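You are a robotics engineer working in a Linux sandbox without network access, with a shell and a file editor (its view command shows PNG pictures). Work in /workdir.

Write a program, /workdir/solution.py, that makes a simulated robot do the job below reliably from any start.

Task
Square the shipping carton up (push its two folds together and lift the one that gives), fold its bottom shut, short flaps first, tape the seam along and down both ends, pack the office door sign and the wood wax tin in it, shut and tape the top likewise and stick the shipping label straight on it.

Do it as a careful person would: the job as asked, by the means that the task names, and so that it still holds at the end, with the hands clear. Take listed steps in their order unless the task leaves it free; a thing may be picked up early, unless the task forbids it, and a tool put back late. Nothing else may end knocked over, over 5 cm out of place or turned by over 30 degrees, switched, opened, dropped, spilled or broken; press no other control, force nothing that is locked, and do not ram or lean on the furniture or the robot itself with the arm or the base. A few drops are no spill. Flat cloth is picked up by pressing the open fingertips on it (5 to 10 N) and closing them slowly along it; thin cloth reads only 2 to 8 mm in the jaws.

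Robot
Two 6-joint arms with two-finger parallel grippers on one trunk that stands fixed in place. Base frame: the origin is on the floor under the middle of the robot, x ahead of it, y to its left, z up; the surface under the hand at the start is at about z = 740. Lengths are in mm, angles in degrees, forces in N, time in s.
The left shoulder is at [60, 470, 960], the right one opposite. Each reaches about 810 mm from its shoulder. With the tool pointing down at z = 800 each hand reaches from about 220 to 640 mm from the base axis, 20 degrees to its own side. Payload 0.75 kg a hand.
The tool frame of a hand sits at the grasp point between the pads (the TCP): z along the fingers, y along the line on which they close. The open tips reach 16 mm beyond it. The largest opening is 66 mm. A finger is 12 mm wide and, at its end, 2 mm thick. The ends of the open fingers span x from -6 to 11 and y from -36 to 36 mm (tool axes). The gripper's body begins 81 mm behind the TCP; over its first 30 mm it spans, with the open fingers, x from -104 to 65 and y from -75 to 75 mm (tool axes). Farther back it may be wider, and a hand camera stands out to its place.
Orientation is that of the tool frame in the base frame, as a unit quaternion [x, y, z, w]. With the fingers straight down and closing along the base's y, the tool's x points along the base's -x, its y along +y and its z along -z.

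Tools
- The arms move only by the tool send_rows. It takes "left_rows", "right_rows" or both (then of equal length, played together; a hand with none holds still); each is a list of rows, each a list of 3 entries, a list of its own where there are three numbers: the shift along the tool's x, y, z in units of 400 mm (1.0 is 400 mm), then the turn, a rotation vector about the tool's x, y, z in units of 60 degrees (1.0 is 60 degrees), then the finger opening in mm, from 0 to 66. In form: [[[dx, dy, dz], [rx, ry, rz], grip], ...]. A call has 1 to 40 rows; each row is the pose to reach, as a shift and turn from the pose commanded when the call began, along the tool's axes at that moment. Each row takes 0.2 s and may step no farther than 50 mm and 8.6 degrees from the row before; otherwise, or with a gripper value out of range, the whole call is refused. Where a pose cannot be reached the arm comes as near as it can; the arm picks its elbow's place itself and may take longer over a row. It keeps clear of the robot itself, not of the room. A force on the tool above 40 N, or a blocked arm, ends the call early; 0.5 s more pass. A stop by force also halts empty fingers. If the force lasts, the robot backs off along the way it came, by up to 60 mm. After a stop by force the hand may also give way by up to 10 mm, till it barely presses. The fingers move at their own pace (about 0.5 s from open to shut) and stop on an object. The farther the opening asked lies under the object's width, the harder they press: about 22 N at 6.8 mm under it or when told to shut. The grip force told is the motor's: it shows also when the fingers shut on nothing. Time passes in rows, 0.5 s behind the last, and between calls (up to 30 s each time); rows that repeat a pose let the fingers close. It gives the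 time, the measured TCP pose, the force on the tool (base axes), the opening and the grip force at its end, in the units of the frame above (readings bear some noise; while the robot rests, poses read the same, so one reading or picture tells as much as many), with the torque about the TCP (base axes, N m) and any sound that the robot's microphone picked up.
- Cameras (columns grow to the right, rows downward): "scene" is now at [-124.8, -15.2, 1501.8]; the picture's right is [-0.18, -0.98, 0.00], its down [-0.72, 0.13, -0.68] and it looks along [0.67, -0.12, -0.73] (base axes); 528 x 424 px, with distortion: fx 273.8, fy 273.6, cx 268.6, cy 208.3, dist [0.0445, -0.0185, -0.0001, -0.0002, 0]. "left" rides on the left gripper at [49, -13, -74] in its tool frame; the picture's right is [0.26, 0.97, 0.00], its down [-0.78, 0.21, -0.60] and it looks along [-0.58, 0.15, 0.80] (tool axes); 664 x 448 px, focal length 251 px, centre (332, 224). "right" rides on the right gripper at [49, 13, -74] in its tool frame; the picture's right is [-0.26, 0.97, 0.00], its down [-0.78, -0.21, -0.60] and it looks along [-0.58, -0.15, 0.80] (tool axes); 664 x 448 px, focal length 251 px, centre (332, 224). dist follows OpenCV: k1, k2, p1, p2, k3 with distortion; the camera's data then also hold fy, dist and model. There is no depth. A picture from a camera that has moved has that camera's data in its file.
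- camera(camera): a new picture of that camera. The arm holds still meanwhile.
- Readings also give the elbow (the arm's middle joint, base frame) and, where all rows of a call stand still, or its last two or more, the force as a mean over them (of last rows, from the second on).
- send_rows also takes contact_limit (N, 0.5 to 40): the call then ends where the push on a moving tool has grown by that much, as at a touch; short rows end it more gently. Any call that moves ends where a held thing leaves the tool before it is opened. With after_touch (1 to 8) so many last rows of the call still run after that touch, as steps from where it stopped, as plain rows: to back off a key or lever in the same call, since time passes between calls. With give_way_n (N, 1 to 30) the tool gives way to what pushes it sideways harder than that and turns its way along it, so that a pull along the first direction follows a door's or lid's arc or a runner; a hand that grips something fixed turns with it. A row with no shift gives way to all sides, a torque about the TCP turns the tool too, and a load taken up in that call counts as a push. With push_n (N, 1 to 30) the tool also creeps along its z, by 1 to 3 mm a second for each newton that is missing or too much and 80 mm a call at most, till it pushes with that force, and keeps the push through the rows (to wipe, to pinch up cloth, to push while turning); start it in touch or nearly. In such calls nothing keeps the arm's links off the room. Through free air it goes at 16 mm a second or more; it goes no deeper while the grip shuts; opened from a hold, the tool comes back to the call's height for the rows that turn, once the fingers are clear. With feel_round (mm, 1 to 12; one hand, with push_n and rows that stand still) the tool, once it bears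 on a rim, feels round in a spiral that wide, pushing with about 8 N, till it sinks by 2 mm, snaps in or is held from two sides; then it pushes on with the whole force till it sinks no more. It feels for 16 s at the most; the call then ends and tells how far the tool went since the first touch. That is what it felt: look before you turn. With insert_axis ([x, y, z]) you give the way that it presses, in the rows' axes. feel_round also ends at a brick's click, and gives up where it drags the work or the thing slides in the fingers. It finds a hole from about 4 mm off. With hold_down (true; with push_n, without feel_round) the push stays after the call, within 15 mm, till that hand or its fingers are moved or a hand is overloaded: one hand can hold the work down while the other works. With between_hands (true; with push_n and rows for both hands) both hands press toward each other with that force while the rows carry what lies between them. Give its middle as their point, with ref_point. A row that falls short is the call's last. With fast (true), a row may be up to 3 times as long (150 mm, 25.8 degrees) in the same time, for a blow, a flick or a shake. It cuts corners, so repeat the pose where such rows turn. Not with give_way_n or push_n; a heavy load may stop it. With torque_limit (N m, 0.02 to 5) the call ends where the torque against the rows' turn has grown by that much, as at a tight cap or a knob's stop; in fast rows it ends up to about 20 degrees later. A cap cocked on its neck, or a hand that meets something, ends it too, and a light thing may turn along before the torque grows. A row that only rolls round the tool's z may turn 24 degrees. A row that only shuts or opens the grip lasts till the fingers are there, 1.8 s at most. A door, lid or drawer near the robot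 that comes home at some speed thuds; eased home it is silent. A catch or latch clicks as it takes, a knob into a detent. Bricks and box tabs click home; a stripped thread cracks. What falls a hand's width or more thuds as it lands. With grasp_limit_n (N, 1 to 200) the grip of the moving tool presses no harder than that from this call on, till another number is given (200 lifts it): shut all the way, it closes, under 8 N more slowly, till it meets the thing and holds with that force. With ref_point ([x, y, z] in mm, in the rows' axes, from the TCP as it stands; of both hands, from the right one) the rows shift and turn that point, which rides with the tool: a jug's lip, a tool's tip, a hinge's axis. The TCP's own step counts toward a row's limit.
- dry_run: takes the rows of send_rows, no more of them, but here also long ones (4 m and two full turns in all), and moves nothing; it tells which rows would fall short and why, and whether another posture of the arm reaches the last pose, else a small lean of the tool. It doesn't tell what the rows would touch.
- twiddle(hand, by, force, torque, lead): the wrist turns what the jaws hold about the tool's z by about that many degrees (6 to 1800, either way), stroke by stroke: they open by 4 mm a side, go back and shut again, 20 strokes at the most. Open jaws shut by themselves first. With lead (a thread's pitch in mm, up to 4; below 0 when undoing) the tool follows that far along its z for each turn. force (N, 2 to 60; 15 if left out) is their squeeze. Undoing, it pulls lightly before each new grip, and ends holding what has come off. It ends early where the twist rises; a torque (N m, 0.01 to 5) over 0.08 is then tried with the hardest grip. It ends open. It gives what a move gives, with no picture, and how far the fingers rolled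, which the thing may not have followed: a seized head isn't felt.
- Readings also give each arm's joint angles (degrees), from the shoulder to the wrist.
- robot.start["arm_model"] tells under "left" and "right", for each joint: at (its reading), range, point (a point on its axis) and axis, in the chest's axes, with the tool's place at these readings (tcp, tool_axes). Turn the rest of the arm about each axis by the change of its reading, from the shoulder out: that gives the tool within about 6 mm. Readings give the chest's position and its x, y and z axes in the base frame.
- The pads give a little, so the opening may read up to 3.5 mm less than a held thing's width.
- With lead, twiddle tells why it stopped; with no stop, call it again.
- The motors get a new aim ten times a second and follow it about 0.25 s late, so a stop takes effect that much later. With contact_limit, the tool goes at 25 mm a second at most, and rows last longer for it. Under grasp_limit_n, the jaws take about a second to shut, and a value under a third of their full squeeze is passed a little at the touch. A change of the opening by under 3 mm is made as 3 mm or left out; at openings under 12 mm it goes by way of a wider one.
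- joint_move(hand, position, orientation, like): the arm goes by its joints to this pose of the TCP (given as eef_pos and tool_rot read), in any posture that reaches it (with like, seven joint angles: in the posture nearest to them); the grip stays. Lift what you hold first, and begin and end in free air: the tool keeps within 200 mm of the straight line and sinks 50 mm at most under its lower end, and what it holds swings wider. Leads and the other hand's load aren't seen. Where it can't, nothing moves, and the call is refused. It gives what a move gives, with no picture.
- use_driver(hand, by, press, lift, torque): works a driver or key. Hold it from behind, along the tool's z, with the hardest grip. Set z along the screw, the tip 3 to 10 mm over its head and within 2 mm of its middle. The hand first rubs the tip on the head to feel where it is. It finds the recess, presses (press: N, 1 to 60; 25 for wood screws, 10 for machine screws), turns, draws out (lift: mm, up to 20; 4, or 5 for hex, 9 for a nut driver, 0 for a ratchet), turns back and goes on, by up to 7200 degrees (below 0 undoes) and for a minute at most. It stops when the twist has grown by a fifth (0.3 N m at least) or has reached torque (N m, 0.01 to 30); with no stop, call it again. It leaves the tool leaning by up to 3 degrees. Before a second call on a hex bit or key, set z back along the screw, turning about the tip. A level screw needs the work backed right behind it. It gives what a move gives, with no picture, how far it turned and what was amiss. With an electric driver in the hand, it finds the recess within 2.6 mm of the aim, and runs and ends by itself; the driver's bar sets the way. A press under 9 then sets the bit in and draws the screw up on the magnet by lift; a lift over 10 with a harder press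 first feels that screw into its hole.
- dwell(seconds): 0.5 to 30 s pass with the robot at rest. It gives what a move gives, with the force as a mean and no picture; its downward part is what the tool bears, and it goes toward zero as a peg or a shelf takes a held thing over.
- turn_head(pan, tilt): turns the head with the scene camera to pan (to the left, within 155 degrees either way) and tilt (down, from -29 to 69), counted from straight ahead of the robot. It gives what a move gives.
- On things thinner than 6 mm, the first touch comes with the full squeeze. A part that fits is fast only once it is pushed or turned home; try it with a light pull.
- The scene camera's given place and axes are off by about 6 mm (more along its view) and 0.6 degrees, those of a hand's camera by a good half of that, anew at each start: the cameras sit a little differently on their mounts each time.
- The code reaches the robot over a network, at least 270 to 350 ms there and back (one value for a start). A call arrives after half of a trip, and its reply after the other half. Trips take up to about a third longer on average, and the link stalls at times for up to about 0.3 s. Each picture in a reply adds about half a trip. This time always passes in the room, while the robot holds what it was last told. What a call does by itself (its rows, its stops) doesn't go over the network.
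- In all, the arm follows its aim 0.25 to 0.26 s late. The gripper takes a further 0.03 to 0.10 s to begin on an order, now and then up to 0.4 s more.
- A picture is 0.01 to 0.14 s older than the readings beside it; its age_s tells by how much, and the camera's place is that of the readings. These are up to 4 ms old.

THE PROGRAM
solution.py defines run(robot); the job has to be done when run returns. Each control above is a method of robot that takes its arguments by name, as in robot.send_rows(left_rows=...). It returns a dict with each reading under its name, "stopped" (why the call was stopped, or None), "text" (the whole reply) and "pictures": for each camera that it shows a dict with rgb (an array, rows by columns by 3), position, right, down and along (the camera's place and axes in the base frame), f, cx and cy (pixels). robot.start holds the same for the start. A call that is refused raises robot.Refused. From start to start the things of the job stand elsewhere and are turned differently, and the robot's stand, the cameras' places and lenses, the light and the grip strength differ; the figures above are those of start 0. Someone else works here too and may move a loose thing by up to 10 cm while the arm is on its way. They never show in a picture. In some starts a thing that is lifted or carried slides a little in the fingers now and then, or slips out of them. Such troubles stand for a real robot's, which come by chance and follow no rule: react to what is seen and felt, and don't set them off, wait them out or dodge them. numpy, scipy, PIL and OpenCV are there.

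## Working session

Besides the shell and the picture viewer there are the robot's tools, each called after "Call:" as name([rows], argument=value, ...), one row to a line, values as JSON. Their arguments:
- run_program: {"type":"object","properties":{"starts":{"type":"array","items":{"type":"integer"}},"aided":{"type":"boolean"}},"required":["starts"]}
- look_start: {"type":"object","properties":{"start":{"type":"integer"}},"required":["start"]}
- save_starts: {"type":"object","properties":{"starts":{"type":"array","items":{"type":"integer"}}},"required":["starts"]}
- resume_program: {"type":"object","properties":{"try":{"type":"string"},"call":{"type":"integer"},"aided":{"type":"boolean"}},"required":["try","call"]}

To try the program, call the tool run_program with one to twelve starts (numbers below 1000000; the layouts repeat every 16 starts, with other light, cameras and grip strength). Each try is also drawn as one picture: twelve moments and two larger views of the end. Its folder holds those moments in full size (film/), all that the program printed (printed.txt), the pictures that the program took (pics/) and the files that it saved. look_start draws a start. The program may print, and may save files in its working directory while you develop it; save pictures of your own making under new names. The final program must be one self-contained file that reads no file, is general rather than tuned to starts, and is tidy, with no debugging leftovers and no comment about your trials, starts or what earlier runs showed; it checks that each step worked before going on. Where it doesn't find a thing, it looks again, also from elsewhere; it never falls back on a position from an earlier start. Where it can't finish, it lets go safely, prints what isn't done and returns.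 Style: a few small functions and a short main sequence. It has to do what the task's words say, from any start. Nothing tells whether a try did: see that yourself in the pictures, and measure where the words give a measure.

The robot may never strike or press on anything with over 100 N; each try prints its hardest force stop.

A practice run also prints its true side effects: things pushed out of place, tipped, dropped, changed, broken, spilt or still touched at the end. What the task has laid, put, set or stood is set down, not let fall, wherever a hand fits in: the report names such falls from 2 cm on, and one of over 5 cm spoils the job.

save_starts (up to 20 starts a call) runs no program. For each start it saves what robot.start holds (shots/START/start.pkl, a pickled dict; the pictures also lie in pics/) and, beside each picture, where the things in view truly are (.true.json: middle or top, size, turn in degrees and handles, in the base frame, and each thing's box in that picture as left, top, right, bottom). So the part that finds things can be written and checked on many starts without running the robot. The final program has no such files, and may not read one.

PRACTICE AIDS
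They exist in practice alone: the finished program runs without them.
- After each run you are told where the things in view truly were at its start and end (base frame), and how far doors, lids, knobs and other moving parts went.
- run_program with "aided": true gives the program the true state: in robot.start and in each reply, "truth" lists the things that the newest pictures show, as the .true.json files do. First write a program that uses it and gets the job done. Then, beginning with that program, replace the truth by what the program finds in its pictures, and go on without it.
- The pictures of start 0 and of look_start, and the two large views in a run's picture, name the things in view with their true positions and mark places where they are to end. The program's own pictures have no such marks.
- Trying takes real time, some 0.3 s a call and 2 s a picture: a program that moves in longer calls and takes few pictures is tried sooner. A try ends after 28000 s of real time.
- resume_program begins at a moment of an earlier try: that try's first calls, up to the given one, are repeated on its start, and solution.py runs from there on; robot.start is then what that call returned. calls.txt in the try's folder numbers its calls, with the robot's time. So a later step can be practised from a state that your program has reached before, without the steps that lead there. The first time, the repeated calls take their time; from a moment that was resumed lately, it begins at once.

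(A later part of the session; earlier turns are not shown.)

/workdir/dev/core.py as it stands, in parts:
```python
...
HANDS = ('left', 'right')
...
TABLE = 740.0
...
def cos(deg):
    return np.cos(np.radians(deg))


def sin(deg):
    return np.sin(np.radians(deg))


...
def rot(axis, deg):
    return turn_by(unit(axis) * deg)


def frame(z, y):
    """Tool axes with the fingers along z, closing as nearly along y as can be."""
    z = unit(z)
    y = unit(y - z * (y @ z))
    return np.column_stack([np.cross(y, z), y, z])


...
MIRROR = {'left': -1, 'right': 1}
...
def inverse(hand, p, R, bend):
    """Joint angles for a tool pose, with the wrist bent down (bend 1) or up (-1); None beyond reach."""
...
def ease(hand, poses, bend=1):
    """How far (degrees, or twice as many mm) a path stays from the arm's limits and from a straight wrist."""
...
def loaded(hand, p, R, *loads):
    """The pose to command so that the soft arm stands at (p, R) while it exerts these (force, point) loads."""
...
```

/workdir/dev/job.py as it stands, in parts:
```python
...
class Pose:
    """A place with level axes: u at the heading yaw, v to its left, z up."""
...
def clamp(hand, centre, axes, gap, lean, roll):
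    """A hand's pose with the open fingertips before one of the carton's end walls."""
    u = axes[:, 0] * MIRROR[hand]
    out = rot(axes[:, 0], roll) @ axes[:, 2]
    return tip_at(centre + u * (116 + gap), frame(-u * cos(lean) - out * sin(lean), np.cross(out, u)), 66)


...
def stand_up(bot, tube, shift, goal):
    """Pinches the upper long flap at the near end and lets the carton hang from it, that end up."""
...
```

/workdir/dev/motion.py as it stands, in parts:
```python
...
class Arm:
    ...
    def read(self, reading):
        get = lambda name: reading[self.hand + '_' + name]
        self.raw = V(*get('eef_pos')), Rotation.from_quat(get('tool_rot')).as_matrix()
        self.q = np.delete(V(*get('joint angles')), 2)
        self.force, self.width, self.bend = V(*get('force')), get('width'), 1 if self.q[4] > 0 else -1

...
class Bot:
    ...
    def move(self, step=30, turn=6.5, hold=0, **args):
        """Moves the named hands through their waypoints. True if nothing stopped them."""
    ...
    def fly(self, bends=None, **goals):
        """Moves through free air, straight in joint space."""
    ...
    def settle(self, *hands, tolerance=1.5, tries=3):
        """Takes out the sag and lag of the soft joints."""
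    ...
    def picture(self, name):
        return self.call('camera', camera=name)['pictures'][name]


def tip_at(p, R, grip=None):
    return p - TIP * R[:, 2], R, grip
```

```bash
cd /workdir; cat dev/job.py; cat dev/dbg.py; cat dev/mk.py; cat dev/l.sh dev/t.sh
```

```text
# ---------------------------------------------------------------- the carton

PLATE = 185.0
REST = {'left': (V(230, 400, 1010), DOWN), 'right': (V(230, -420, 1010), DOWN)}


class Pose:
    """A place with level axes: u at the heading yaw, v to its left, z up."""

    def __init__(self, x, y, yaw, z=TABLE):
        self.o, self.yaw = V(x, y, z), float(yaw)
        self.u, self.v = bearing(yaw), bearing(yaw + 90)

    def __call__(self, u, v=0.0, z=0.0):
        return self.o + self.u * u + self.v * v + Z * z

    def local(self, points):
        return (np.asarray(points) - self.o) @ np.column_stack([self.u, self.v, Z])

    def outline(self, u0, u1, v0, v1):
        corners = [self(u0, v0), self(u1, v0), self(u1, v1), self(u0, v1), self(u0, v0)]
        return np.vstack([np.linspace(a, b, int(norm(b - a) / 15) + 2) for a, b in zip(corners, corners[1:])])

    def gap(self, points, u0, u1, v0, v1):
        """Distance of the nearest point from a rectangle; negative inside."""
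        u, v = self.local(points).T[:2]
        du, dv = np.maximum(u0 - u, u - u1), np.maximum(v0 - v, v - v1)
        return float((np.hypot(np.maximum(du, 0), np.maximum(dv, 0)) + np.minimum(np.maximum(du, dv), 0)).min())


def opening_tools(flat):
    return rot(flat.v, -33) @ frame(-Z, -flat.u), rot(flat.v, 33) @ frame(-Z, -flat.u)


def opening_room(flat, things, edge):
    """The least clearance that opening the carton has where it lies."""
    left, right = opening_tools(flat)
    tube = flat.outline(-245, 260, -127, 127)
    reach = min(602 - norm(flat(u, -25, z) - 216 * R[:, 2] - SHOULDER[h])
                for h, u, z, R in (('left', -128, 0, left), ('right', 284, 0, right), ('right', -20, 75, right)))
    return min(flat.gap(things, -250, 260, -127, 127), flat.gap(things, 260, 410, -100, 0), tube[:, 0].min() - PLATE,
               min(flat(-140, -35)[0], flat(290, -35)[0]) - edge - 5, reach)


def opening_place(flat, things, edge):
    places = [Pose(x, y, yaw) for x in range(310, 520, 10) for y in range(-260, 30, 10) for yaw in range(-105, -59, 5)]
    return max(places, key=lambda p: min(opening_room(p, things, edge), 35) - norm(p(75) - flat(75)) / 40
               - abs(p.yaw - flat.yaw) / 8)


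def drag(bot, flat, goal):
    """Slides the flat carton under the open fingertips."""
    def tools(hand, lean, roll):
        away = bearing(heading(flat(75) - SHOULDER[hand]))
        R = frame(-Z * cos(lean) + away * sin(lean), np.cross(Z, away) if lean else bearing(roll))
        return R, rot(Z, goal.yaw - flat.yaw) @ R

    R, end = max((tools('right', *c) for c in ((0, flat.yaw + 180), (15, 0), (30, 0))),
                 key=lambda t: min(12, ease('right', [tip_at(flat(75), t[0]), tip_at(goal(75), t[1])])))
    bot.fly(right=tip_at(flat(75, 0, 55), R, 66))
    bot.touch('right', tip_at(flat(75, 0, -8), R))
    z = bot.right.aim[0][2] + TIP * R[2, 2] - TABLE - 2.5
    bot.move(right=[tip_at(flat(75, 0, z), R), tip_at(goal(75, 0, z), end)], step=15, turn=3, hold=2)
    bot.move(right=(bot.right.pose[0] + Z * 70,))


def square_up(bot, flat):
    """Pushes the folds together, lifts the right one and bends the tube past square, since it springs back."""
    u, left, right = flat.u, bot.left, bot.right
    RL, RR = opening_tools(flat)
    bot.fly(left=tip_at(flat(-128, -25, 90), RL, 0), right=tip_at(flat(284, -25, 90), RR, 14))
    bot.move(left=tip_at(flat(-128, -25, 24), RL), right=tip_at(flat(284, -25, 26), RR))
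    bot.settle('left', 'right', tolerance=4, tries=1)
    bot.touch('left', tip_at(flat(-128, -25, -15), RL), 5)
    bot.touch('right', tip_at(flat(284, -25, -15), RR), 5)
    pl, pr = left.aim[0] - Z * 3, right.aim[0] - Z
    bot.move(left=[(pl + u * 15,), (pl + u * 32,)], right=[(pr - u * 20,), (pr - u * 58,)], step=5)
    hinge = right.pose[0] - u * 150 - Z * 3
    bot.move(right=(right.aim[0] + Z * 28,), step=3)

    def arc(angle, lead, radius=150):
        return hinge + u * (radius * cos(angle) - lead) + Z * radius * sin(angle),

    bot.move(right=[arc(15, 25), arc(20, 20), arc(25, 16)], step=6)
    leaning = rot(flat.v, -12) @ RL
    bot.move(left=tip_at(pl + u * 22 + RL[:, 2] * TIP + Z * 3, leaning), right=[arc(a, 14) for a in (35, 45, 55, 65)], step=8)
    bot.move(right=[arc(75, 8, 149), arc(82, 8, 148), arc(89, 8, 147)], step=6)
    sent = right.sent
    bot.move(right=(None,), hold=6, push_n=12, insert_axis=list(sent[1].T @ -Z))
    p = left.aim[0]
    bot.move(left=[(p - u * 20 + Z * 6,), (p - u * 70 + Z * 60,), (p - u * 200 + Z * 220,)], step=12)
    for a in (120, 150):
        bot.move(right=[arc(k, 8, 147) for k in range(a - 27, a + 1, 3)], step=8)
    for a in (125, 100, 85):
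        bot.move(right=[arc(k, 4, 149) for k in range(a + 20, a - 1, -5)], step=8)
    bot.move(right=[arc(80, 0, 165), arc(80, 0, 240)], step=10)
    bot.resync('right')


def clamp(hand, centre, axes, gap, lean, roll):
    """A hand's pose with the open fingertips before one of the carton's end walls."""
    u = axes[:, 0] * MIRROR[hand]
    out = rot(axes[:, 0], roll) @ axes[:, 2]
    return tip_at(centre + u * (116 + gap), frame(-u * cos(lean) - out * sin(lean), np.cross(out, u)), 66)


def tumble(bot, start, goal, way):
    """Takes the carton between both hands and turns it a quarter round its length."""
    def path(hand, lean, roll):
        def at(t, z, gap):
            centre = (start.o + (goal.o - start.o) * t) * V(1, 1, 0) + Z * z
            axes = rot(Z, start.yaw + (goal.yaw - start.yaw) * t) @ rot(X, way * 90 * t)
            return clamp(hand, centre, axes, gap, lean, -way * roll)
        return ([at(0, start.o[2] + 140, 50), at(0, start.o[2], 25), at(0, start.o[2], -4)]
                + [at(t, TABLE + 170, -4) for t in np.linspace(0, 1, 9)]
                + [at(1, goal.o[2] + 12, -4), at(1, goal.o[2], 30), at(1, goal.o[2] + 150, 70)])

    paths = {h: max((path(h, lean, roll) for lean in (25, 15, 35) for roll in (70, 60, 80)),
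                    key=lambda p: min(ease(h, p), 15)) for h in HANDS}
    part = lambda a, b: {h: p[a:b] for h, p in paths.items()}
    bot.fly(**{h: p[0] for h, p in paths.items()})
    bot.move(**part(1, 2))
    bot.settle(*HANDS, tolerance=3, tries=2)
    bot.move(**part(2, 3), step=6)
    for _ in range(3):
        slack = 17 - (bot.left.miss()[:3] - bot.right.miss()[:3]) @ start.u
        if abs(slack) < 3:
            break
        for h, p in paths.items():
            p[2:13] = [(q + unit(paths['right'][k + 2][0] - paths['left'][k + 2][0]) * 0 + axis * -MIRROR[h] * slack / 2, R, g)
                       for k, ((q, R, g), axis) in enumerate(zip(p[2:13], [start.u] + [bearing(a) for a in np.linspace(start.yaw, goal.yaw, 9)] + [goal.u]))]
        bot.move(**part(2, 3), step=6)
    held = np.mean([bot.arms[h].miss()[2] for h in HANDS])
    bot.move(**part(3, 4), step=15)
    bot.move(**part(4, 8), step=20, turn=5)
    bot.picture('scene')
    bot.move(**part(8, 13), step=20, turn=5)
    down = {h: (a.aim[0] - Z * (12 - a.miss()[2] + held),) for h, a in bot.arms.items()}
    bot.move(**down, step=4)
    bot.move(**{h: (down[h][0] + goal.u * MIRROR[h] * 40,) for h in HANDS}, step=8)
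    bot.move(**part(14, 15))


def stand_up(bot, tube, shift, goal):
    """Pinches the upper long flap at the near end and lets the carton hang from it, that end up."""
    def path(hand, flip, spin):
        def at(t, up=0, back=0, grip=0):
            pitch = 90 * min(1, t / .65)
            axes = rot(Z, tube.yaw + spin * t) @ rot(X, -pitch)
            centre = (tube.o + (goal.o - tube.o) * t) * V(1, 1, 0) + Z * (TABLE + np.interp(t, (0, .2, .55, .8, 1), (77, 150, 172, 150, 140)))
            bend = np.interp(t, (0, .1, 1), (8, 15, 15))
            p = centre + axes @ (V(shift, -50, 75) + rot(X, -bend) @ V(0, -66, 0))
            z = axes @ rot(X, -np.interp(t, (0, .2), (25, 15))) @ Y
            return p + Z * up - z * back, frame(z, np.cross(axes[:, 0], z) * flip), grip
        return [at(0, 70, 70, 60), at(0, -4, 50, 60), at(0, -4, 0, 60), at(0, 4)] + [at(t) for t in np.linspace(0, 1, 16)[1:]]

    turn = wrap(goal.yaw - tube.yaw, 180)
    options = [(h, path(h, flip, spin)) for h in HANDS for flip in (1, -1) for spin in (turn, turn - 180, turn + 180)]
    P_(np.round([ease(*o) for o in options]))
    hand, way = max(options, key=lambda o: ease(*o))
    if bot is None:
        return
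    arm = bot.arms[hand]
    bot.fly(**{hand: way[0]})
    bot.move(**{hand: way[1]})
    bot.settle(hand, tolerance=3, tries=2)
    bot.move(**{hand: way[2]}, step=12)
    bot.picture(hand)
    bot.move(**{hand: way[3]}, hold=3)
    bot.picture(hand)
    bot.move(**{hand: way[4:9]}, step=20, turn=5)
    bot.picture('scene')
    bot.move(**{hand: way[9:]}, step=20, turn=5)
    bot.picture('scene'); full()
    p, R = arm.aim
    level = rot(np.cross(R[:, 2], -Z), 12) @ R
    bot.move(**{hand: (p - Z * (14 - arm.miss()[2]) + (level - R)[:, 2] * 66 * -1, level)}, step=4, turn=2)
    bot.move(**{hand: (None, None, 40)}, hold=2)
    bot.move(**{hand: (arm.aim[0] + Z * 60,)})


def true_up(bot, box, angle, goal, over):
    """Pinches both short flaps, bends the carton past square and back, and sets it down at the goal."""
    def at(place, angle, z, grip):
        w = bearing(place.yaw + angle)
        return {h: (place(112 * MIRROR[h], 0, z) - w * 45 * MIRROR[h], frame(-Z, np.cross(w, Z) * flips[h]), grip) for h in HANDS}

    def path(*stations):
        return {h: [at(*s)[h] for s in stations] for h in HANDS}

    z = 100
    options = {}
    for flip in (1, -1):
        flips = dict.fromkeys(HANDS, flip)
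        options[flip] = {h: ease(h, p) for h, p in path((box, angle, z + 60, 0), (goal, 90, z, 0), (goal, over, z, 0)).items()}
    P_(options)
    flips = {h: max(options, key=lambda f: options[f][h]) for h in HANDS}
    bot.fly(**at(box, angle, z + 70, 50))
    bot.move(**at(box, angle, z, 50))
    bot.settle(*HANDS, tolerance=4, tries=1)
    bot.move(**at(box, angle, z, 0), hold=3)
    bot.move(**path((box, angle, z + 10, 0), (goal, 90, z + 10, 0)), step=10, turn=4)
    for a in np.arange(110, over + 1, 10):
        bot.move(**at(goal, a, z + 10, 0), turn=4)
    bot.picture('scene')
    bot.move(**path(*[(goal, a, z + 10, 0) for a in np.linspace(over, 90, 8)], (goal, 90, z, 0)), step=5, turn=4)
    bot.move(**at(goal, 90, z, 40), hold=2)
    bot.move(**at(goal, 90, z + 70, 40))


GRIP_POINT, ROLLER, PITCH = V(-46, -17, -5), V(141.5, -50.5, 0), 51


def gun_pose(box, u, z, slope):
    """The tool's pose with the gun's roller at (u, z) over the seam and its body rising at that slope."""
    x, y = box.u * cos(slope) - Z * sin(slope), box.u * sin(slope) + Z * cos(slope)
    G = np.column_stack([x, y, np.cross(x, y)])
    return box(u, 0, z) + G @ (GRIP_POINT - ROLLER), G @ rot(Y, -PITCH) @ frame(-Z, -Y)


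def take_gun(bot, gun):
    R, p = rot(gun.v, -33) @ frame(-Z, -gun.v), gun(-43.4, -17, 26)
    bot.fly(right=(p + Z * 110, R, 56))
    bot.move(right=(p + Z * 30,))
    bot.settle('right')
    bot.move(right=(p,), step=10)
    bot.move(right=(None, None, 0), hold=4)
    bot.move(right=[(p + Z * 60,), (p + Z * 300,)], step=15)


# ---------------------------------------------------------------- DEV ONLY
import pickle as _pk, base64 as _b64
np.set_printoptions(precision=1, suppress=True, linewidth=170)
class _D: n=0; log={}; out=open('log.txt','w'); pics=[]; bot=None; truth=None; S={}; verbose=True
def P_(*a): print(*a,file=_D.out,flush=True)
def T(name):
    for x in _D.truth or []:
        if x['name']==name: return x
def tstate():
    o=[]
    for x in _D.truth or []:
        n=x['name']
        if n.startswith('shipping carton'):
            n=''.join(w[0] for w in n.split()[2:]) if 'back' not in n else 'B'+''.join(w[0] for w in n.split()[3:])
            if 'now' in x:
                if abs(x['now'])>1: o.append('%s=%.0f'%(n,x['now']))
            elif n=='': o.insert(0,'C%s y%.0f t%s'%([int(v) for v in x['centre']],x['yaw'],x.get('tilt')))
        elif n=='red tape gun' and x.get('tilt',0)+abs(x['centre'][2]-769)>0: o.append('G%s y%.0f t%s'%([int(v) for v in x['centre']],x['yaw'],x.get('tilt')))
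    return ' '.join(sorted(o))
def _mark():
    _D.log[_D.n]=_pk.dumps(({h:a.__dict__ for h,a in _D.bot.arms.items()},_D.S,_D.n))
    _pk.dump(_D.log,open('states.pkl','wb'))
_call=Bot.call
def call(self,name,**a):
    _D.bot=self
    if _D.n and (_D.n not in _D.log or True): _mark()
    r=_call(self,name,**a); _D.n+=1
    if r.get('truth'): _D.truth=r['truth']
    if name=='camera':
        _D.pics.append((_D.n,a['camera'],{k:v for k,v in r['pictures'][a['camera']].items() if k!='rgb'},{h:dict(x.__dict__) for h,x in self.arms.items()},_D.truth))
        _pk.dump(_D.pics,open('pics.pkl','wb')); cv2.imwrite('p%03d_%s.png'%(_D.n,a['camera']),r['pictures'][a['camera']]['rgb'][:,:,::-1])
        P_('#%d pic %s'%(_D.n,a['camera']),tstate()); _mark()
    ex=[l for l in r['text'].split('\n') if not l.startswith(('left_','right_','chest','head','clock','left joints','right joints','taken','stops so','stopped'))]
    if ex: P_('   !',' | '.join(ex)[:300])
    return r
Bot.call=call
_play=Bot.play
def play(self,dense,options):
    r=_play(self,dense,options); _mark()
    s='#%d %.0fs'%(_D.n,self.reply['clock'])
    for h in dense:
        a=self.arms[h]; m=-a.miss()
        s+=' %s%s e%s%s F%s w%.1f'%(h[0].upper(),a.pose[0].round().astype(int),m[:3].round().astype(int),m[3:].round().astype(int),a.force.round().astype(int),a.width)
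    st=self.reply['stopped']
    P_(s,('STOP '+st[11:75]) if st else '',tstate())
    return r
Bot.play=play
def begin(robot):
    st=robot.start; extra=0
    if 'left_eef_pos' not in st:
        st=robot.dwell(seconds=.5); extra=1
        class W:
            start=st
            def __getattr__(s,k): return getattr(r0,k)
        r0=robot; robot=W()
    b=Bot(robot); _D.bot=b; _D.truth=st.get('truth')
    if globals().get('RESUME'):
        arms,S,_D.n=_pk.loads(_b64.b64decode(RESUME)); _D.S.update(S); _D.n+=extra
        for h in HANDS: b.arms[h].__dict__.update(arms[h])
    return b
def cframe():
    c=T('shipping carton inside'); u=bearing(c['yaw']); v=np.cross(Z,u)
    return V(*c['top'][:2],740)+v*45,u,v
def ang():
    for n in ('left wall','right wall','back wall'):
        x=T('shipping carton '+n)
        if x: return x['now'] if n!='back wall' else 180-x['now']
def gun_in_tool(b):
    g=T('red tape gun')
    if not g or 'handles' not in g: return
    p,R=b.right.pose; C=R.T@(V(*g['centre'])-p); H=R.T@(V(*g['handles'][0])-p); d=C-H
    P_('    gun C',C,'H',H,'ang %.1f side %.1f'%(np.degrees(np.arctan2(d[2],abs(d[0]))),np.degrees(np.arcsin(d[1]/norm(d)))),'gf',b.reply.get('right_grasp_force'))
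KNOWN={(415,-100):{'right':(-0.8,0.43,-1.0,1.46,1.9,-1.63),'left':(1.36,1.0,-.15,-3.79,.88,3.93)},
 8:{'left':(.35,-.91,.65,1.13,-2.81,2.28),'right':(.79,-.66,.72,-1.66,-1.16,1.87)},
 12:{'left':(.11,-.2,-1.26,-.23,.18,-1.42),'right':(0,-2.09,1.46,2.06,-2.58,4.48)}}
KNOWN[9]=KNOWN[(415,-100)]
def known(b,s):
    for h,a in b.arms.items(): a.offsets=V(*KNOWN[s][h]); a.adopt(a.sent)
def full():
    for x in _D.truth or []:
        if x['name'].startswith('shipping'): P_('     ',{k:v for k,v in x.items() if k not in('box','moves','shut_open')})
def tpose(name):
    x=T(name); return Pose(*x['centre'][:2],x['yaw'])
def tflat():
    o,u,v=cframe(); return Pose(o[0],o[1],heading(u))
def roller(b,box):
    g=T('red tape gun'); p,R=b.right.pose; G=R@(rot(Y,-PITCH)@frame(-Z,-Y)).T
    s='    roller(model) %s'%box.local(p+G@(ROLLER-GRIP_POINT))
    if g and 'handles' in g: s+=' C_err %s H_err %s'%(G.T@(V(*g['centre'])-p)+GRIP_POINT, G.T@(V(*g['handles'][0])-p)+GRIP_POINT-V(-93.4,-17,0))
    P_(s,[x for x in _D.truth if 'tape' in x['name'] and 'gun' not in x['name']])
CAMP={'left':V(49,-13,-74),'right':V(49,13,-74)}
def camaxes(h):
    s=1 if h=='left' else -1
    a=unit(V(-.58,.15*s,.8)); r=unit(V(.26*s,.97,0)); r=unit(r-a*(r@a)); return np.column_stack([r,np.cross(a,r),a])
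def dview(h,eye,target,up):
    a=unit(target-eye); r=unit(np.cross(a,up)); R=np.column_stack([r,np.cross(a,r),a])@camaxes(h).T
    return eye-R@CAMP[h],R
def tbox(z=921,near=-40):
    c=T('shipping carton inside'); return Pose(*c['top'][:2],near+wrap(c['yaw']-near,180),z)
import sys,glob,pickle,base64,os
# mk.py main.py [run call]
a=sys.argv[1:]
open('/workdir/solution.py','w').write('def run(robot): raise SystemExit("build failed")')
parts=[p for p in open('/workdir/dev/parts.txt').read().split()]
src=''.join(open('/workdir/dev/'+p).read() for p in parts+['dbg.py',a[0]])
if len(a)>1:
    run=sorted(glob.glob('/workdir/runs/'+a[1]+'*'))[-1]
    src+='\nRESUME=%r\n'%base64.b64encode(pickle.load(open(run+'/states.pkl','rb'))[int(a[2])]).decode()
    print(run)
open('/workdir/solution.py','w').write(src); compile(src,'s','exec')
/workdir/dev/log.sh "$1" ${2:-75} ${3:-230} | sed "s/'shipping carton//; s/ w0.0//g; s/Bw=[0-9]* //; s/ rw=[0-9]*//; s/array//g; s/\]\[[-0-9 ]*\] F/] F/g; s/np.float64//g" | grep -v "^ *{\|pic "
/workdir/dev/l.sh $1 ${2:-75} | sed 's/ G\[.*//; s/ H_err.*//; s/ Bbf=90//; s/ t90//; s/ Btf=[-0-9]*//; s/(model)//' | awk '/^ roller/{printf "%s\n",$0;next}{printf "\n%s",$0}' | grep -v '^$'
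```

```bash
cd /workdir; cat dev/m1.py; echo ------; sed -n '/^def run/,$p' runs/044_start9/solution.py | cut -c1-220 | grep -v RESUME; echo -----; sed -n '/^def run/,$p' runs/045_start9/solution.py | cut -c1-220| grep -v RESUME
```

```text
def shift(b,name,goal,size):
    p=tpose(name); R=min((frame(-Z,p.v*s) for s in(1,-1)),key=lambda R:norm(turn_of(R.T@DOWN)))
    b.fly(left=(p(0,0,100),R,66)); b.move(left=(p(0,0,45),)); b.settle('left'); b.picture('left'); b.move(left=(p(0,0,21),),step=10)
    b.move(left=(None,None,0),hold=3); b.move(left=(p(0,0,90),)); b.move(left=(goal(0,0,90),DOWN)); b.move(left=(goal(0,0,35),)); b.settle('left')
    b.move(left=(goal(0,0,22),),step=6); b.move(left=(None,None,66),hold=2); b.move(left=(goal(0,0,120),))
def run(robot):
    b=begin(robot); known(b,9); edge=235
    g=tpose('red tape gun')
    b.fly(left=(*REST['left'],66),right=(*REST['right'],66)); b.picture('scene')
    shift(b,'office door sign',Pose(330,310,0),0)
    shift(b,'wood wax tin',Pose(300,400,0),0); b.picture('scene')
    things=np.vstack([g.outline(-154,154,-62,62),tpose('label feeder').outline(-60,60,-83,60)])
    for k in range(3):
        flat=tflat(); room=opening_room(flat,things,edge); P_('flat',flat.o,flat.yaw,room)
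        if room>12: break
        goal=opening_place(flat,things,edge); P_('goal',goal.o,goal.yaw,opening_room(goal,things,edge))
        drag(b,flat,goal); b.picture('scene')
    square_up(b,flat); b.picture('scene'); full()
------
def run(robot):
    global GRIP_POINT
    b=begin(robot); b.picture('scene'); box=tbox(); P_(box.o,box.yaw); L=b.left; R=b.right
    R.offsets=R.offsets+V(.07,-.27,.2,.43,1.15,0); R.trim[:]=0; R.adopt(R.sent)
    GRIP_POINT=-(rot(Y,-PITCH)@frame(-Z,-Y))@V(31.33,-23.57,32.68)
    bias=np.zeros(3)
    def at(u,z,s,fu=0,fz=0):
        p,Q=gun_pose(box,u,z,s); r=box(u,0,z); p2,Q2=loaded('right',p,Q,(box.u*fu+Z*fz,r),(Z*5,p+(r-p)*.42))
        return p2+box(*bias)-box.o,Q2
    def where():
        p,Q=R.pose; return box.local(p+Q@(rot(Y,-PITCH)@frame(-Z,-Y)).T@(ROLLER-GRIP_POINT))
    def go(*st,fix=(0,.7,0),**k):
        b.move(right=[at(*s) for s in st],**{'step':6,'turn':3,**k}); roller(b,box)
        bias[:]-=(where()-V(st[-1][0],0,st[-1][1]))*V(*fix); return where()
    F=7
    go((155,-48,135),step=20,turn=6,fix=(.5,.8,.8))
    go((122,-48,135,-F),hold=1,fix=(0,.7,.5))
    w=go((122,-4,130,-F))
    for z in range(14,60,8):
        if go((120,z,118,-F))[0]<w[0]-8: break
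    bias[2]*=.5
    go((104,12,100,0,-F))
    go((40,12,80,0,-F))
    b.move(left=[(L.aim[0]+Z*40,),(L.aim[0]+Z*60-box.u*40+box.v*100,),],step=20); b.picture('scene'); box=tbox(); P_(box.o,box.yaw)
    Q=frame(-Z*cos(45)+bearing(-100)*sin(45),-bearing(-10))
    b.fly(left=tip_at(box(0,62,50),Q,0)); b.move(left=tip_at(box(0,54,14),Q)); b.settle('left',tolerance=3,tries=1)
    b.move(left=loaded('left',*tip_at(box(0,54,-3),Q)[:2],(-Z*14,box(0,54,0))),step=6)
    P_('left tip',box.local(L.pose[0]+TIP*L.pose[1][:,2]))
    go((-40,12,70,0,-F)); w=go((-100,12,55,0,-F))
    for u in range(-118,-165,-8):
        if go((u,12,42,0,-F))[2]<w[2]-9: break
    go((-122,-2,30,F)); go((-122,-55,28,F))
    go((-160,-55,28),(-160,60,35),(0,100,60),(100,150,90),step=20,turn=6); b.picture('scene')
    b.move(left=(L.aim[0]+Z*70,)); b.fly(right=(V(400,-450,1100),R.aim[1]))
    b.fly(left=(*dview('left',box(-230,0,130),box(-110,0,-10),-Z),66)); b.picture('left')
    b.fly(left=(V(330,200,1100),DOWN)); b.fly(left=(V(380,-30,1080),rot(Y,-35)@rot(Z,-50)@DOWN)); b.picture('left')

-----
def run(robot):
    global GRIP_POINT
    b=begin(robot); box=Pose(334,-71,-35,921); L=b.left; R=b.right; GRIP_POINT=V(-45.1,-23.6,-3.8)
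    b.move(right=[gun_pose(box,*s) for s in((-150,-55,28),(-160,-50,40),(-155,0,55),(-120,70,70))],step=15)
    b.move(left=(L.aim[0]+Z*80,))
    gun=Pose(476,-457,11); G=rot(Z,11)
    Q=G@rot(Y,-PITCH)@frame(-Z,-Y); p=gun(-45,-17,26)
    b.fly(right=(p+Z*280,rot(gun.v,-10)@Q)); b.picture('scene')
    b.move(right=(p+Z*70,Q)); b.move(right=(p+Z*8,rot(gun.v,18)@Q),step=8,turn=3); b.move(right=(p-Z*2,),step=5)
    b.move(right=(None,None,56),hold=2); b.move(right=(p+Z*120,)); P_(T('red tape gun'))
    b.fly(left=(*dview('left',box(-230,0,130),box(-110,0,-10),-Z),66)); b.picture('left')
    b.fly(left=(*REST['left'],66)); b.fly(right=(*dview('right',box(230,-120,110),box(110,0,-10),-Z),66)); b.picture('right'); b.fly(right=(*REST['right'],66)); b.picture('scene'); full()
```

```bash
cd /workdir; for r in 030 031 035; do echo "== $r"; sed -n '/^def tbox\|^def dview/,$p' runs/${r}_start9/solution.py | cut -c1-220 | grep -v RESUME | tail -n +3; done; cat dev/show.py; cat dev/ov.py; ls runs
```

```text
== 030
== 031
== 035
    return eye-R@CAMP[h],R
def run(robot):
    b=begin(robot); box=Pose(344,-56,-37,921); at=lambda *a:gun_pose(box,*a); L=b.left; R=b.right
    P_('left tip',box.local(L.pose[0]+TIP*L.pose[1][:,2]),box.local(L.aim[0]+TIP*L.aim[1][:,2]))
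    v=box.local(L.pose[0]+TIP*L.pose[1][:,2])[1]
    b.move(left=(L.aim[0]-box.v*v*1.3,),step=5)
    b.move(left=(None,),hold=8,push_n=14,hold_down=True,insert_axis=list(L.sent[1].T@-Z))
    P_('left tip',box.local(L.pose[0]+TIP*L.pose[1][:,2]))
    b.move(right=at(150,-35,100)); b.settle('right'); roller(b,box); b.picture('scene')
    b.move(right=at(104,-35,100),step=6,hold=3); roller(b,box)
    b.move(right=at(104,0,100),step=5); roller(b,box); b.picture('scene')
    b.move(right=at(106,16,95),step=5); roller(b,box)
    b.move(right=at(90,10,85),step=5,turn=3); roller(b,box); b.picture('scene')
    b.move(right=at(40,-4,80),step=6,turn=3); roller(b,box); b.picture('scene'); b.picture('left')
    b.move(left=[(L.aim[0]+Z*40,),(L.aim[0]+Z*60-box.u*60+box.v*120,),],step=20); b.picture('scene')
    b.fly(left=(*dview('left',box(-80,260,110),box(20,0,0),-Z),66)); b.picture('left')
    b.move(right=at(-40,-4,65),step=8,turn=3); roller(b,box); b.picture('scene'); b.picture('left')

import sys,glob,os,pickle,numpy as np
from PIL import Image, ImageDraw
sys.path.insert(0,'/workdir/dev'); from ov import proj
# show.py [run] [slice|n1,n2] [cols] [scale]
a=sys.argv[1:]
runs=sorted(glob.glob('/workdir/runs/*'))
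run=runs[-1] if not a or a[0]=='-' else [r for r in runs if a[0] in os.path.basename(r)][-1]
ps=pickle.load(open(run+'/pics.pkl','rb'))
if len(a)>1 and a[1]!='-':
    ps=eval('ps[%s]'%a[1]) if ':' in a[1] else [p for p in ps if p[0] in [int(x) for x in a[1].split(',')]]
cols=int(a[2]) if len(a)>2 else 3; sc=float(a[3]) if len(a)>3 else 0.7
w,h=int(664*sc),int(448*sc)
W=Image.new('RGB',(w*cols,h*((len(ps)+cols-1)//cols)))
for k,(n,name,c,*_) in enumerate(ps):
    im=Image.open(run+'/p%03d_%s.png'%(n,name)).convert('RGB').point(lambda v:255*(v/255)**.8)
    if name=='scene':
        u,v=proj(c,[[float(os.environ.get('CX',400)),float(os.environ.get('CY',-130)),float(os.environ.get('CZ',880))]])[0]; s=c['f']*float(os.environ.get('ZM',.45))
        im=im.crop((int(u-s),int(v-s*.675),int(u+s),int(v+s*.675)))
    elif c['down'][2]>0: im=im.rotate(180)
    im=im.resize((w,h),Image.LANCZOS)
    ImageDraw.Draw(im).text((3,3),'%d %s'%(n,name),fill=(255,255,0))
    W.paste(im,((k%cols)*w,(k//cols)*h))
W.save('/tmp/m.png'); print(run,len(ps))
import json,numpy as np,cv2,sys
def load(f):
    c=json.load(open(f.replace('.png','.json'))); c={k:(np.array(v) if isinstance(v,list) else v) for k,v in c.items()}
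    c['rgb']=cv2.imread(f)[:,:,::-1].copy(); return c
def proj(c,P):
    P=np.atleast_2d(P)-c['position']; x=P@c['right']/(P@c['along']); y=P@c['down']/(P@c['along'])
    if 'dist' in c:
        k1,k2,p1,p2,k3=c['dist']; r=x*x+y*y; s=1+k1*r+k2*r*r+k3*r**3
        x,y=x*s+2*p1*x*y+p2*(r+2*x*x),y*s+p1*(r+2*y*y)+2*p2*x*y
    return np.c_[c['cx']+c['f']*x,c['cy']+c.get('fy',c['f'])*y]
def unproj(c,uv,z):
    uv=np.atleast_2d(uv).astype(float)
    x=(uv[:,0]-c['cx'])/c['f']; y=(uv[:,1]-c['cy'])/c.get('fy',c['f'])
    if 'dist' in c:
        K=np.array([[c['f'],0,c['cx']],[0,c['fy'],c['cy']],[0,0,1]])
        x,y=cv2.undistortPoints(uv[:,None],K,c['dist'])[:,0].T
    d=np.outer(x,c['right'])+np.outer(y,c['down'])+c['along']
    return c['position']+d*((z-c['position'][2])/d[:,2])[:,None]
def ortho(c,z,x0,x1,y0,y1,s=1):
    X,Y=np.meshgrid(np.arange(x1,x0,-1/s),np.arange(y1,y0,-1/s),indexing='ij')
    uv=proj(c,np.c_[X.ravel(),Y.ravel(),np.full(X.size,z)]).astype(np.float32).reshape(*X.shape,2)
    return cv2.remap(c['rgb'],uv[...,0],uv[...,1],cv2.INTER_CUBIC)
002_start12
003_start12
004_start12
005_start1
006_start1
007_start11
008_start11
009_start11
010_start11
011_start12
011_start8
011_start9
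012_start9
013_start25
013_start9
014_start8
015_start8
016_start11
017_start11
018_start11
019_start11
020_start11
021_start9
022_start9
023_start9
024_start9
025_start9
026_start9
027_start9
028_start9
029_start9
030_start9
031_start9
032_start9
033_start9
034_start9
035_start9
036_start9
037_start9
038_start9
039_start9
040_start9
041_start1
041_start12
041_start9
042_start12
042_start9
043_start9
044_start9
045_start9
```

```bash
cd /workdir; for r in 027 028 029 030 031 032; do echo "== $r"; sed -n '/^def run/,$p' runs/${r}_start9/solution.py | cut -c1-240 | grep -v RESUME; done; cat dev/m2.py | head -50; ls shots/0 shots/0/pics; cat shots/9/pics/*scene.true.json | head -c 5000
```

```text
== 027
def run(robot):
    b=begin(robot)
    stand_up(b,Pose(355.5,-99,-92,TABLE+77),13,Pose(345,-60,-45,TABLE+126.5))
    b.picture('scene'); full()

== 028
def run(robot):
    b=begin(robot)
    true_up(b,Pose(352,-62,-45,TABLE+126.5),75.5,Pose(345,-60,-45,TABLE+126.5),160)
    b.picture('scene'); b.call('dwell',seconds=10); b.picture('scene'); full()

== 029
def run(robot):
    b=begin(robot); box=Pose(346,-54,-42,TABLE+126.5); fl={'left':1,'right':-1}
    def at(u,z): return {h:tip_at(box(u*MIRROR[h],0,47+z),frame(-Z,box.u*fl[h]),0) for h in HANDS}
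    def arc(a,r): return at(112-r*sin(a)+5*cos(a),r*cos(a)+4*sin(a))
    b.move(**at(135,120)); b.move(**at(135,55)); b.settle(*HANDS)
    for a,r in ((0,55),(15,55),(30,55),(45,55),(60,50),(75,50),(90,45),(105,40)): b.move(**arc(a,r),step=8)
    b.picture('scene')
    b.move(**at(75,90)); b.call('dwell',seconds=3); b.picture('scene')
    for a,r in ((45,55),(70,50),(90,45),(105,40),(120,38),(135,36)): b.move(**arc(a,r),step=8)
    b.picture('left')
    b.move(**at(85,90)); b.call('dwell',seconds=3); b.picture('scene')

== 030
def run(robot):
    b=begin(robot); box=Pose(345,-55,-44,TABLE+126.5); fl={'left':1,'right':-1}
    def at(u,z): return {h:tip_at(box(u*MIRROR[h],0,47+z),frame(-Z,box.u*fl[h]),0) for h in HANDS}
    def show(): P_('    tips',[box.local(a.pose[0]+16*a.pose[1][:,2])-V(0,0,47) for a in b.arms.values()])
    b.move(**at(70,30),step=10); b.move(**at(70,-10),step=8); show()
    for u,z in ((75,-30),(80,-42),(86,-50),(92,-56),(98,-62)): b.move(**at(u,z),step=6); show()
    b.picture('scene'); b.picture('left')
    b.move(**at(80,60)); b.call('dwell',seconds=3); b.picture('scene')
    b.move(**at(70,-10),step=8); b.move(**at(80,-42),step=8); b.move(**at(98,-62),step=6); show(); b.call('dwell',seconds=20); P_(tstate())
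    b.move(**at(80,60)); b.call('dwell',seconds=10); b.picture('scene')

== 031
def run(robot):
    b=begin(robot); box=Pose(344,-53,-43,TABLE+177); u,v=box.u,box.v
    def tool(h,lean=38):
        z=-Z*cos(lean)-u*MIRROR[h]*sin(lean); return max((frame(z,v*s) for s in (1,-1)),key=lambda R:R[2,0])
    def at(vv,z,uu=35): return {h:tip_at(box(uu*MIRROR[h],-vv*MIRROR[h],z),tool(h),0) for h in HANDS}
    def arc(a,r=58): return at(77-r*sin(a)+4*cos(a),r*cos(a)+3*sin(a))
    def show(): P_('    tips',[box.local(a.pose[0]+16*a.pose[1][:,2]) for a in b.arms.values()])
    for h in HANDS: P_(h,[ease(h,[at(105,130)[h],at(105,58)[h],arc(45)[h],arc(90)[h]],s) for s in (1,-1)],inverse(h,*arc(90)[h][:2],1))
    b.move(left=(b.left.aim[0]+Z*70,),right=(b.right.aim[0]+Z*70,))
    b.fly(**at(105,130)); b.move(**at(105,58)); b.settle(*HANDS,tolerance=4,tries=1); b.picture('scene')
    for a in (0,20,40,60,80,100): b.move(**arc(a),step=8); show()
    b.picture('scene')
    b.move(**at(20,-14),step=6); show()
    b.move(left=tip_at(box(-45,10,0),tool('left'),0),step=6); show()
    b.move(left=tip_at(box(-60,0,0),tool('left'),66),hold=2); show()
    b.move(left=tip_at(box(-60,0,-16),tool('left'),66),step=6); show()
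    b.move(right=at(30,120,90)['right']); show(); b.picture('scene'); b.picture('right'); full()

== 032
def run(robot):
    b=begin(robot); box=Pose(341.5,-55.5,-37,921); at=lambda *a:gun_pose(box,*a)
    P_([round(ease('right',[at(*a)])) for a in ((190,90,80),(166,-50,100),(120,0,90),(95,4,50),(0,4,45),(-114,4,40),(-122,-55,35),(-122,-55,60))])
    take_gun(b,Pose(476,-457,11)); b.picture('scene'); roller(b,box)
    b.fly(right=at(200,70,85)); b.move(right=at(166,-50,100)); b.settle('right'); b.picture('right'); b.picture('scene'); roller(b,box)
    b.touch('right',at(110,-50,100),5); roller(b,box); b.picture('right')
    b.move(right=at(116,-50,100),step=5); roller(b,box)
    b.move(right=at(116,-10,95),step=6); roller(b,box);  b.picture('right'); b.picture('scene')

def run(robot):
    global GRIP_POINT
    b=begin(robot); box=Pose(334,-71,-35,921); L=b.left; R=b.right; GRIP_POINT=V(-45.1,-23.6,-3.8)
    b.move(right=[gun_pose(box,*s) for s in((-150,-55,28),(-160,-50,40),(-155,0,55),(-120,70,70))],step=15)
    b.move(left=(L.aim[0]+Z*80,))
    gun=Pose(476,-457,11); G=rot(Z,11)
    Q=G@rot(Y,-PITCH)@frame(-Z,-Y); p=gun(-45,-17,26)
    b.fly(right=(p+Z*280,rot(gun.v,-10)@Q)); b.picture('scene')
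    b.move(right=(p+Z*70,Q)); b.move(right=(p+Z*8,rot(gun.v,18)@Q),step=8,turn=3); b.move(right=(p-Z*2,),step=5)
    b.move(right=(None,None,56),hold=2); b.move(right=(p+Z*120,)); P_(T('red tape gun'))
    b.fly(left=(*dview('left',box(-230,0,130),box(-110,0,-10),-Z),66)); b.picture('left')
    b.fly(left=(*REST['left'],66)); b.fly(right=(*dview('right',box(230,-120,110),box(110,0,-10),-Z),66)); b.picture('right'); b.fly(right=(*REST['right'],66)); b.picture('scene'); full()
shots/0:
pics
start.pkl

shots/0/pics:
000_left.json
000_left.png
000_left.true.json
000_right.json
000_right.png
000_right.true.json
000_scene.json
000_scene.png
000_scene.true.json
{"time_s": 0.0, "things": [{"name": "shipping carton", "centre": [415.0, -100.0, 742.0], "size": [220.0, 101.0, 4.0], "yaw": -73.0, "tilt": 0, "foot_top_z": [740.0, 743.0]}, {"name": "office door sign", "centre": [335.0, 72.0, 752.0], "size": [150.0, 45.0, 24.0], "yaw": 10.0, "tilt": 0, "foot_top_z": [740.0, 764.0], "box": [274, 220, 287, 254]}, {"name": "shipping carton inside", "top": [373.0, -113.0, 818.0], "size": [208.0, 138.0], "yaw": -73.0}, {"name": "wood wax tin", "centre": [390.0, 204.0, 753.0], "size": [54.0, 54.0, 26.0], "yaw": 66.0, "tilt": 0, "foot_top_z": [740.0, 766.0], "box": [247, 212, 259, 226]}, {"name": "shipping label", "centre": [545.0, 128.0, 815.0], "size": [76.0, 114.0, 0.0], "yaw": -69.0, "tilt": 0, "foot_top_z": [814.0, 816.0], "box": [269, 178, 289, 198]}, {"name": "shipping carton left bottom flap", "centre": [324.0, -92.0, 748.0], "handles": [[302.0, -123.0, 749.0]], "moves": "turns", "axis": [0.29, -0.96, 0.03], "pivot": [360.0, -80.0, 748.0], "now": 0.0, "shut_open": [90.0, 0.0], "box": [302, 237, 343, 258]}, {"name": "shipping carton front bottom flap", "centre": [330.0, -126.0, 742.0],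 "handles": [[291.0, -101.0, 742.0]], "moves": "turns", "axis": [-0.29, 0.96, 0.0], "pivot": [367.0, -115.0, 742.0], "now": 0.0, "shut_open": [90.0, 0.0], "box": [302, 239, 361, 259]}, {"name": "shipping carton left wall", "centre": [405.0, -67.0, 748.0], "moves": "turns", "axis": [-0.96, -0.29, 0.0], "pivot": [427.0, -138.0, 749.0], "now": 2.0, "shut_open": [90.0, 0.0], "box": [297, 218, 338, 241]}, {"name": "shipping carton back bottom flap", "centre": [374.0, -270.0, 751.0], "handles": [[356.0, -312.0, 751.0]], "moves": "turns", "axis": [0.29, -0.96, 0.0], "pivot": [411.0, -258.0, 751.0], "now": 0.0, "shut_open": [90.0, 0.0], "box": [339, 235, 401, 256]}, {"name": "shipping carton back wall", "centre": [459.0, -244.0, 751.0], "moves": "turns", "axis": [-0.96, -0.29, 0.0], "pivot": [491.0, -349.0, 749.0], "now": 178.0, "shut_open": [90.0, 0.0], "box": [332, 215, 393, 239]}, {"name": "shipping carton left top flap", "centre": [486.0, -42.0, 748.0], "handles": [[515.0, -33.0, 748.0]], "moves": "turns", "axis": [-0.29, 0.96, -0.03], "pivot": [450.0, -53.0, 748.0], "now": 0.0, "shut_open": [90.0, 0.0], "box": [295, 205, 331, 221]}, {"name": "shipping carton front top flap", "centre": [500.0, -74.0, 742.0], "handles": [[529.0, -66.0, 742.0]], "moves": "turns", "axis": [0.29, -0.96, 0.0], "pivot": [464.0, -85.0, 742.0], "now": 0.0, "shut_open": [90.0, 0.0]}, {"name": "shipping carton back top flap", "centre": [544.0, -218.0, 751.0], "handles": [[573.0, -209.0, 751.0]], "moves": "turns", "axis": [-0.29, 0.96, 0.0], "pivot": [508.0, -229.0, 751.0], "now": 0.0, "shut_open": [90.0, 0.0], "box": [328, 202, 381, 218]}, {"name": "label feeder", "centre": [569.0, 138.0, 777.0], "size": [120.0, 118.0, 75.0], "yaw": -69.0, "tilt": 0, "foot_top_z": [740.0, 815.0], "box": [263, 173, 293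, 203]}, {"name": "red tape gun", "centre": [476.0, -457.0, 769.0], "size": [307.0, 125.0, 58.0], "yaw": 11.0, "tilt": 0, "foot_top_z": [740.0, 798.0], "handles": [[388.0, -492.0, 769.0]], "box": [396, 198, 447, 269]}]}
```

View /workdir/start0/pics/000_scene.png

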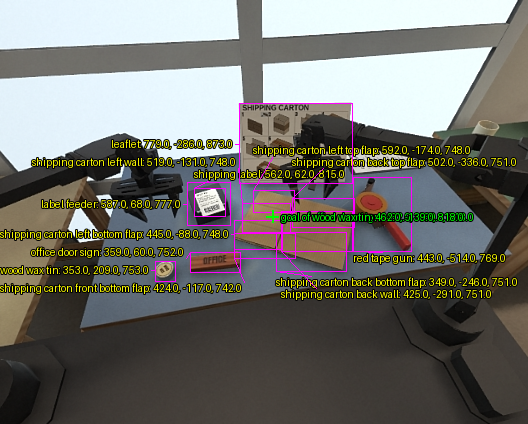

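```bash
cd /workdir; python3 - <<'E'
import re
s=open('dev/job.py').read()
a=s.index('def clamp('); b=s.index('def stand_up(')
s=s[:a]+'''def clamp(hand, place, roll, lean, gap, squeeze=0):
    """A hand's pose with the open fingertips at one of the carton's end walls, rolled about its length."""
    out, y = place.u * MIRROR[hand], rot(place.u, roll) @ place.v
    z = -out * cos(lean) - Z * sin(lean)
    tip = place.o + out * (116 + gap)
    return (*loaded(hand, *tip_at(tip, frame(z - y * (y @ z), y))[:2], (-out * squeeze, tip)), 66)


def turning(hand, start, middle, goal, roll, way, lean):
    """One hand's path for turning the carton over: above it, beside it, carrying it, and away again."""
    def mix(a, b, t, up=0):
        return Pose(*(a.o + (b.o - a.o) * t)[:2], a.yaw + (b.yaw - a.yaw) * t, a.o[2] + (b.o[2] - a.o[2]) * t + up)

    end = roll + way * 180
    carry = [(mix(start, start, 0, 25), roll)] + [(mix(start, middle, t, 25 * (1 - t)), roll + way * 20 * t) for t in (.33, .67)]
    carry += [(middle, roll + way * a) for a in range(20, 161, 14)]
    carry += [(mix(goal, middle, t, 25 * (1 - t) + 45 * sin(180 * t)), end - way * 20 * t) for t in (.75, .5, .25, 0)]
    return ([clamp(hand, mix(start, start, 0, 120), roll, lean, 45), clamp(hand, start, roll, lean, 20),
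             clamp(hand, start, roll, lean, 0, 11)] + [clamp(hand, *c, lean, 0, 11) for c in carry]
            + [clamp(hand, mix(goal, goal, 0, -4), end, lean, 0, 11), clamp(hand, goal, end, lean, 25),
               clamp(hand, mix(goal, goal, 0, 170), end, lean, 60)])


def turn_over(bot, box, goal):
    """Takes the carton between both hands by its end walls and sets it on its taped bottom."""
    start, goal = Pose(*box.o[:2], box.yaw, box.o[2] - 60), Pose(*goal.o[:2], goal.yaw, TABLE + 60)
    middle = Pose(370, -60, -80, TABLE + 190)
    plans = [{h: max((turning(h, start, middle, goal, roll, way, lean) for roll in (0, 180) for lean in (30, 38, 46)),
                     key=lambda p: min(ease(h, p), 15)) for h in HANDS} for way in (1, -1)]
    P_([[ease(h, p[h]) for h in HANDS] for p in plans])
    paths = max(plans, key=lambda p: min(ease(h, p[h]) for h in HANDS))
    if bot is None:
        return paths
    part = lambda a, b: {h: p[a:b] for h, p in paths.items()}
    bot.fly(**{h: p[0] for h, p in paths.items()})
    bot.move(**part(1, 2))
    bot.settle(*HANDS, tolerance=3, tries=2)
    bot.move(**part(2, 3), step=6, hold=1)
    bot.move(**part(3, 7), step=15, turn=4)
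    bot.picture('scene')
    bot.move(**part(7, 12), step=20, turn=5)
    bot.picture('scene')
    bot.move(**part(12, -3), step=20, turn=5)
    bot.picture('scene')
    bot.move(**part(-3, -2), step=5)
    bot.move(**part(-2, -1), step=8)
    bot.move(**part(-1, None))


'''+s[b:]
open('dev/job.py','w').write(s)
E
cat > /tmp/t.py <<'E'
exec(''.join(open('/workdir/dev/'+p).read() for p in ['core.py','motion.py','job.py']))
np.set_printoptions(precision=0,suppress=True,linewidth=160)
P_=print
for gy in (-40,-50,-60):
  for by in (-34,-45):
    print(gy,by); p=turn_over(None,Pose(331,-65,by,921),Pose(370,-90,gy))
p=turn_over(None,Pose(331,-65,-34,921),Pose(370,-90,-45))
for a,b in zip(p['left'],p['right']): print(inverse('left',*a[:2],1),inverse('right',*b[:2],1),a[1][:,0].round(1)*10,b[1][:,0].round(1)*10)
E
python3 /tmp/t.py
```

```text
-40 -34
[[-50, -3.0074157237220334], [-50, -3.0074157237220334]]
-40 -45
[[-50, -3.0275607313922706], [-50, -3.0275607313922706]]
-50 -34
[[-50, -0.7459651466816126], [-50, -0.7459651466814421]]
-50 -45
[[-50, np.float64(15.567845366040721)], [-50, np.float64(15.567845366040743)]]
-60 -34
[[-50, -0.7459651466816126], [-50, -0.7459651466814421]]
-60 -45
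[[-50, np.float64(17.764802953078487)], [-50, np.float64(17.764802953078487)]]
[[-50, -0.7459651466816126], [-50, -0.7459651466814421]]
[ 93.   6. 117. -77.  50. 110.] [ 24.  57.  22.  43. 121.  74.] [-4.  3. -9.] [-6.  4.  7.]
[ 89.  24. 120. -98.  46. 137.] [26. 53. 53. 37. 99. 57.] [-4.  3. -9.] [-6.  4.  7.]
[ 85.  25. 116. -99.  45. 136.] [31. 50. 58. 39. 96. 57.] [-4.  3. -9.] [-6.  4.  7.]
[ 85.  21. 116. -95.  44. 130.] [31. 48. 56. 40. 99. 59.] [-4.  3. -9.] [-6.  4.  7.]
[  75.   13.  126. -120.   31.  133.] [27. 33. 82. 46. 80. 56.] [-2.  4. -9.] [-5.  4.  7.]
[  62.    9.  129. -170.   22.  158.] [ 25.  19. 103.  55.  62.  52.] [-0.  5. -9.] [-5.  5.  7.]
[  48.   11.  124.  129.   27. -166.] [ 26.   7. 120.  67.  45.  49.] [ 2.  5. -8.] [-4.  6.  7.]
[ 50.  12. 128. 151.  33. 162.] [ 26.   5. 128.  88.  42.  18.] [ 4.  5. -8.] [-6.  5.  6.]
[ 51.  15. 131. 159.  45. 142.] [ 24.   9. 133. 106.  50. -13.] [ 6.  4. -6.] [-7.  4.  5.]
[ 49.  20. 131. 156.  57. 128.] [ 20.  16. 133. 111.  65. -35.] [ 8.  4. -4.] [-9.  2.  4.]
[ 45.  24. 129. 148.  66. 117.] [ 17.  25. 126. 104.  79. -49.] [ 9.  3. -2.] [-10.   0.   2.]
[ 40.  27. 126. 136.  71. 108.] [ 15.  33. 114.  92.  88. -57.] [10.  1.  0.] [-10.  -2.  -0.]
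[ 37.  28. 121. 123.  70. 101.] [ 16.  37. 101.  81.  94. -62.] [10.  0.  2.] [-9. -4. -2.]
[ 35.  27. 117. 112.  67.  96.] [ 18.  37.  92.  70.  96. -68.] [ 9. -1.  5.] [-7. -6. -4.]
[ 35.  24. 114. 103.  62.  91.] [ 20.  34.  88.  62.  94. -74.] [ 7. -2.  6.] [-5. -7. -6.]
[ 37.  21. 113.  96.  54.  86.] [ 22.  29.  90.  55.  87. -82.] [ 6. -3.  8.] [-3. -7. -6.]
[ 39.  17. 115.  93.  46.  78.] [ 23.  23.  95.  52.  77. -90.] [ 4. -4.  8.] [-1. -7. -7.]
[ 46.  11. 121. 108.  31.  69.] [ 23.  26.  87.  47.  83. -95.] [ 4. -4.  9.] [ 1. -7. -7.]
[ 55.  11. 124. 144.  20.  39.] [  24.   32.   80.   45.   87. -103.] [ 4. -3.  9.] [ 2. -7. -7.]
[  65.   18.  123. -160.   24.   -8.] [  24.   39.   74.   42.   87. -113.] [ 3. -3.  9.] [ 4. -6. -7.]
[  73.   30.  117. -132.   35.  -27.] [  25.   49.   68.   41.   87. -125.] [ 3. -3.  9.] [ 5. -5. -7.]
[  73.   35.  117. -136.   38.  -21.] [  25.   52.   68.   41.   84. -127.] [ 3. -3.  9.] [ 5. -5. -7.]
[  77.   33.  123. -135.   40.  -20.] [  19.   53.   63.   39.   87. -127.] [ 4. -4.  9.] [ 5. -5. -7.]
[ 80.   2. 125. -93.  30. -67.] [  15.   47.   42.   40.  111. -111.] [ 4. -4.  9.] [ 5. -5. -7.]
```

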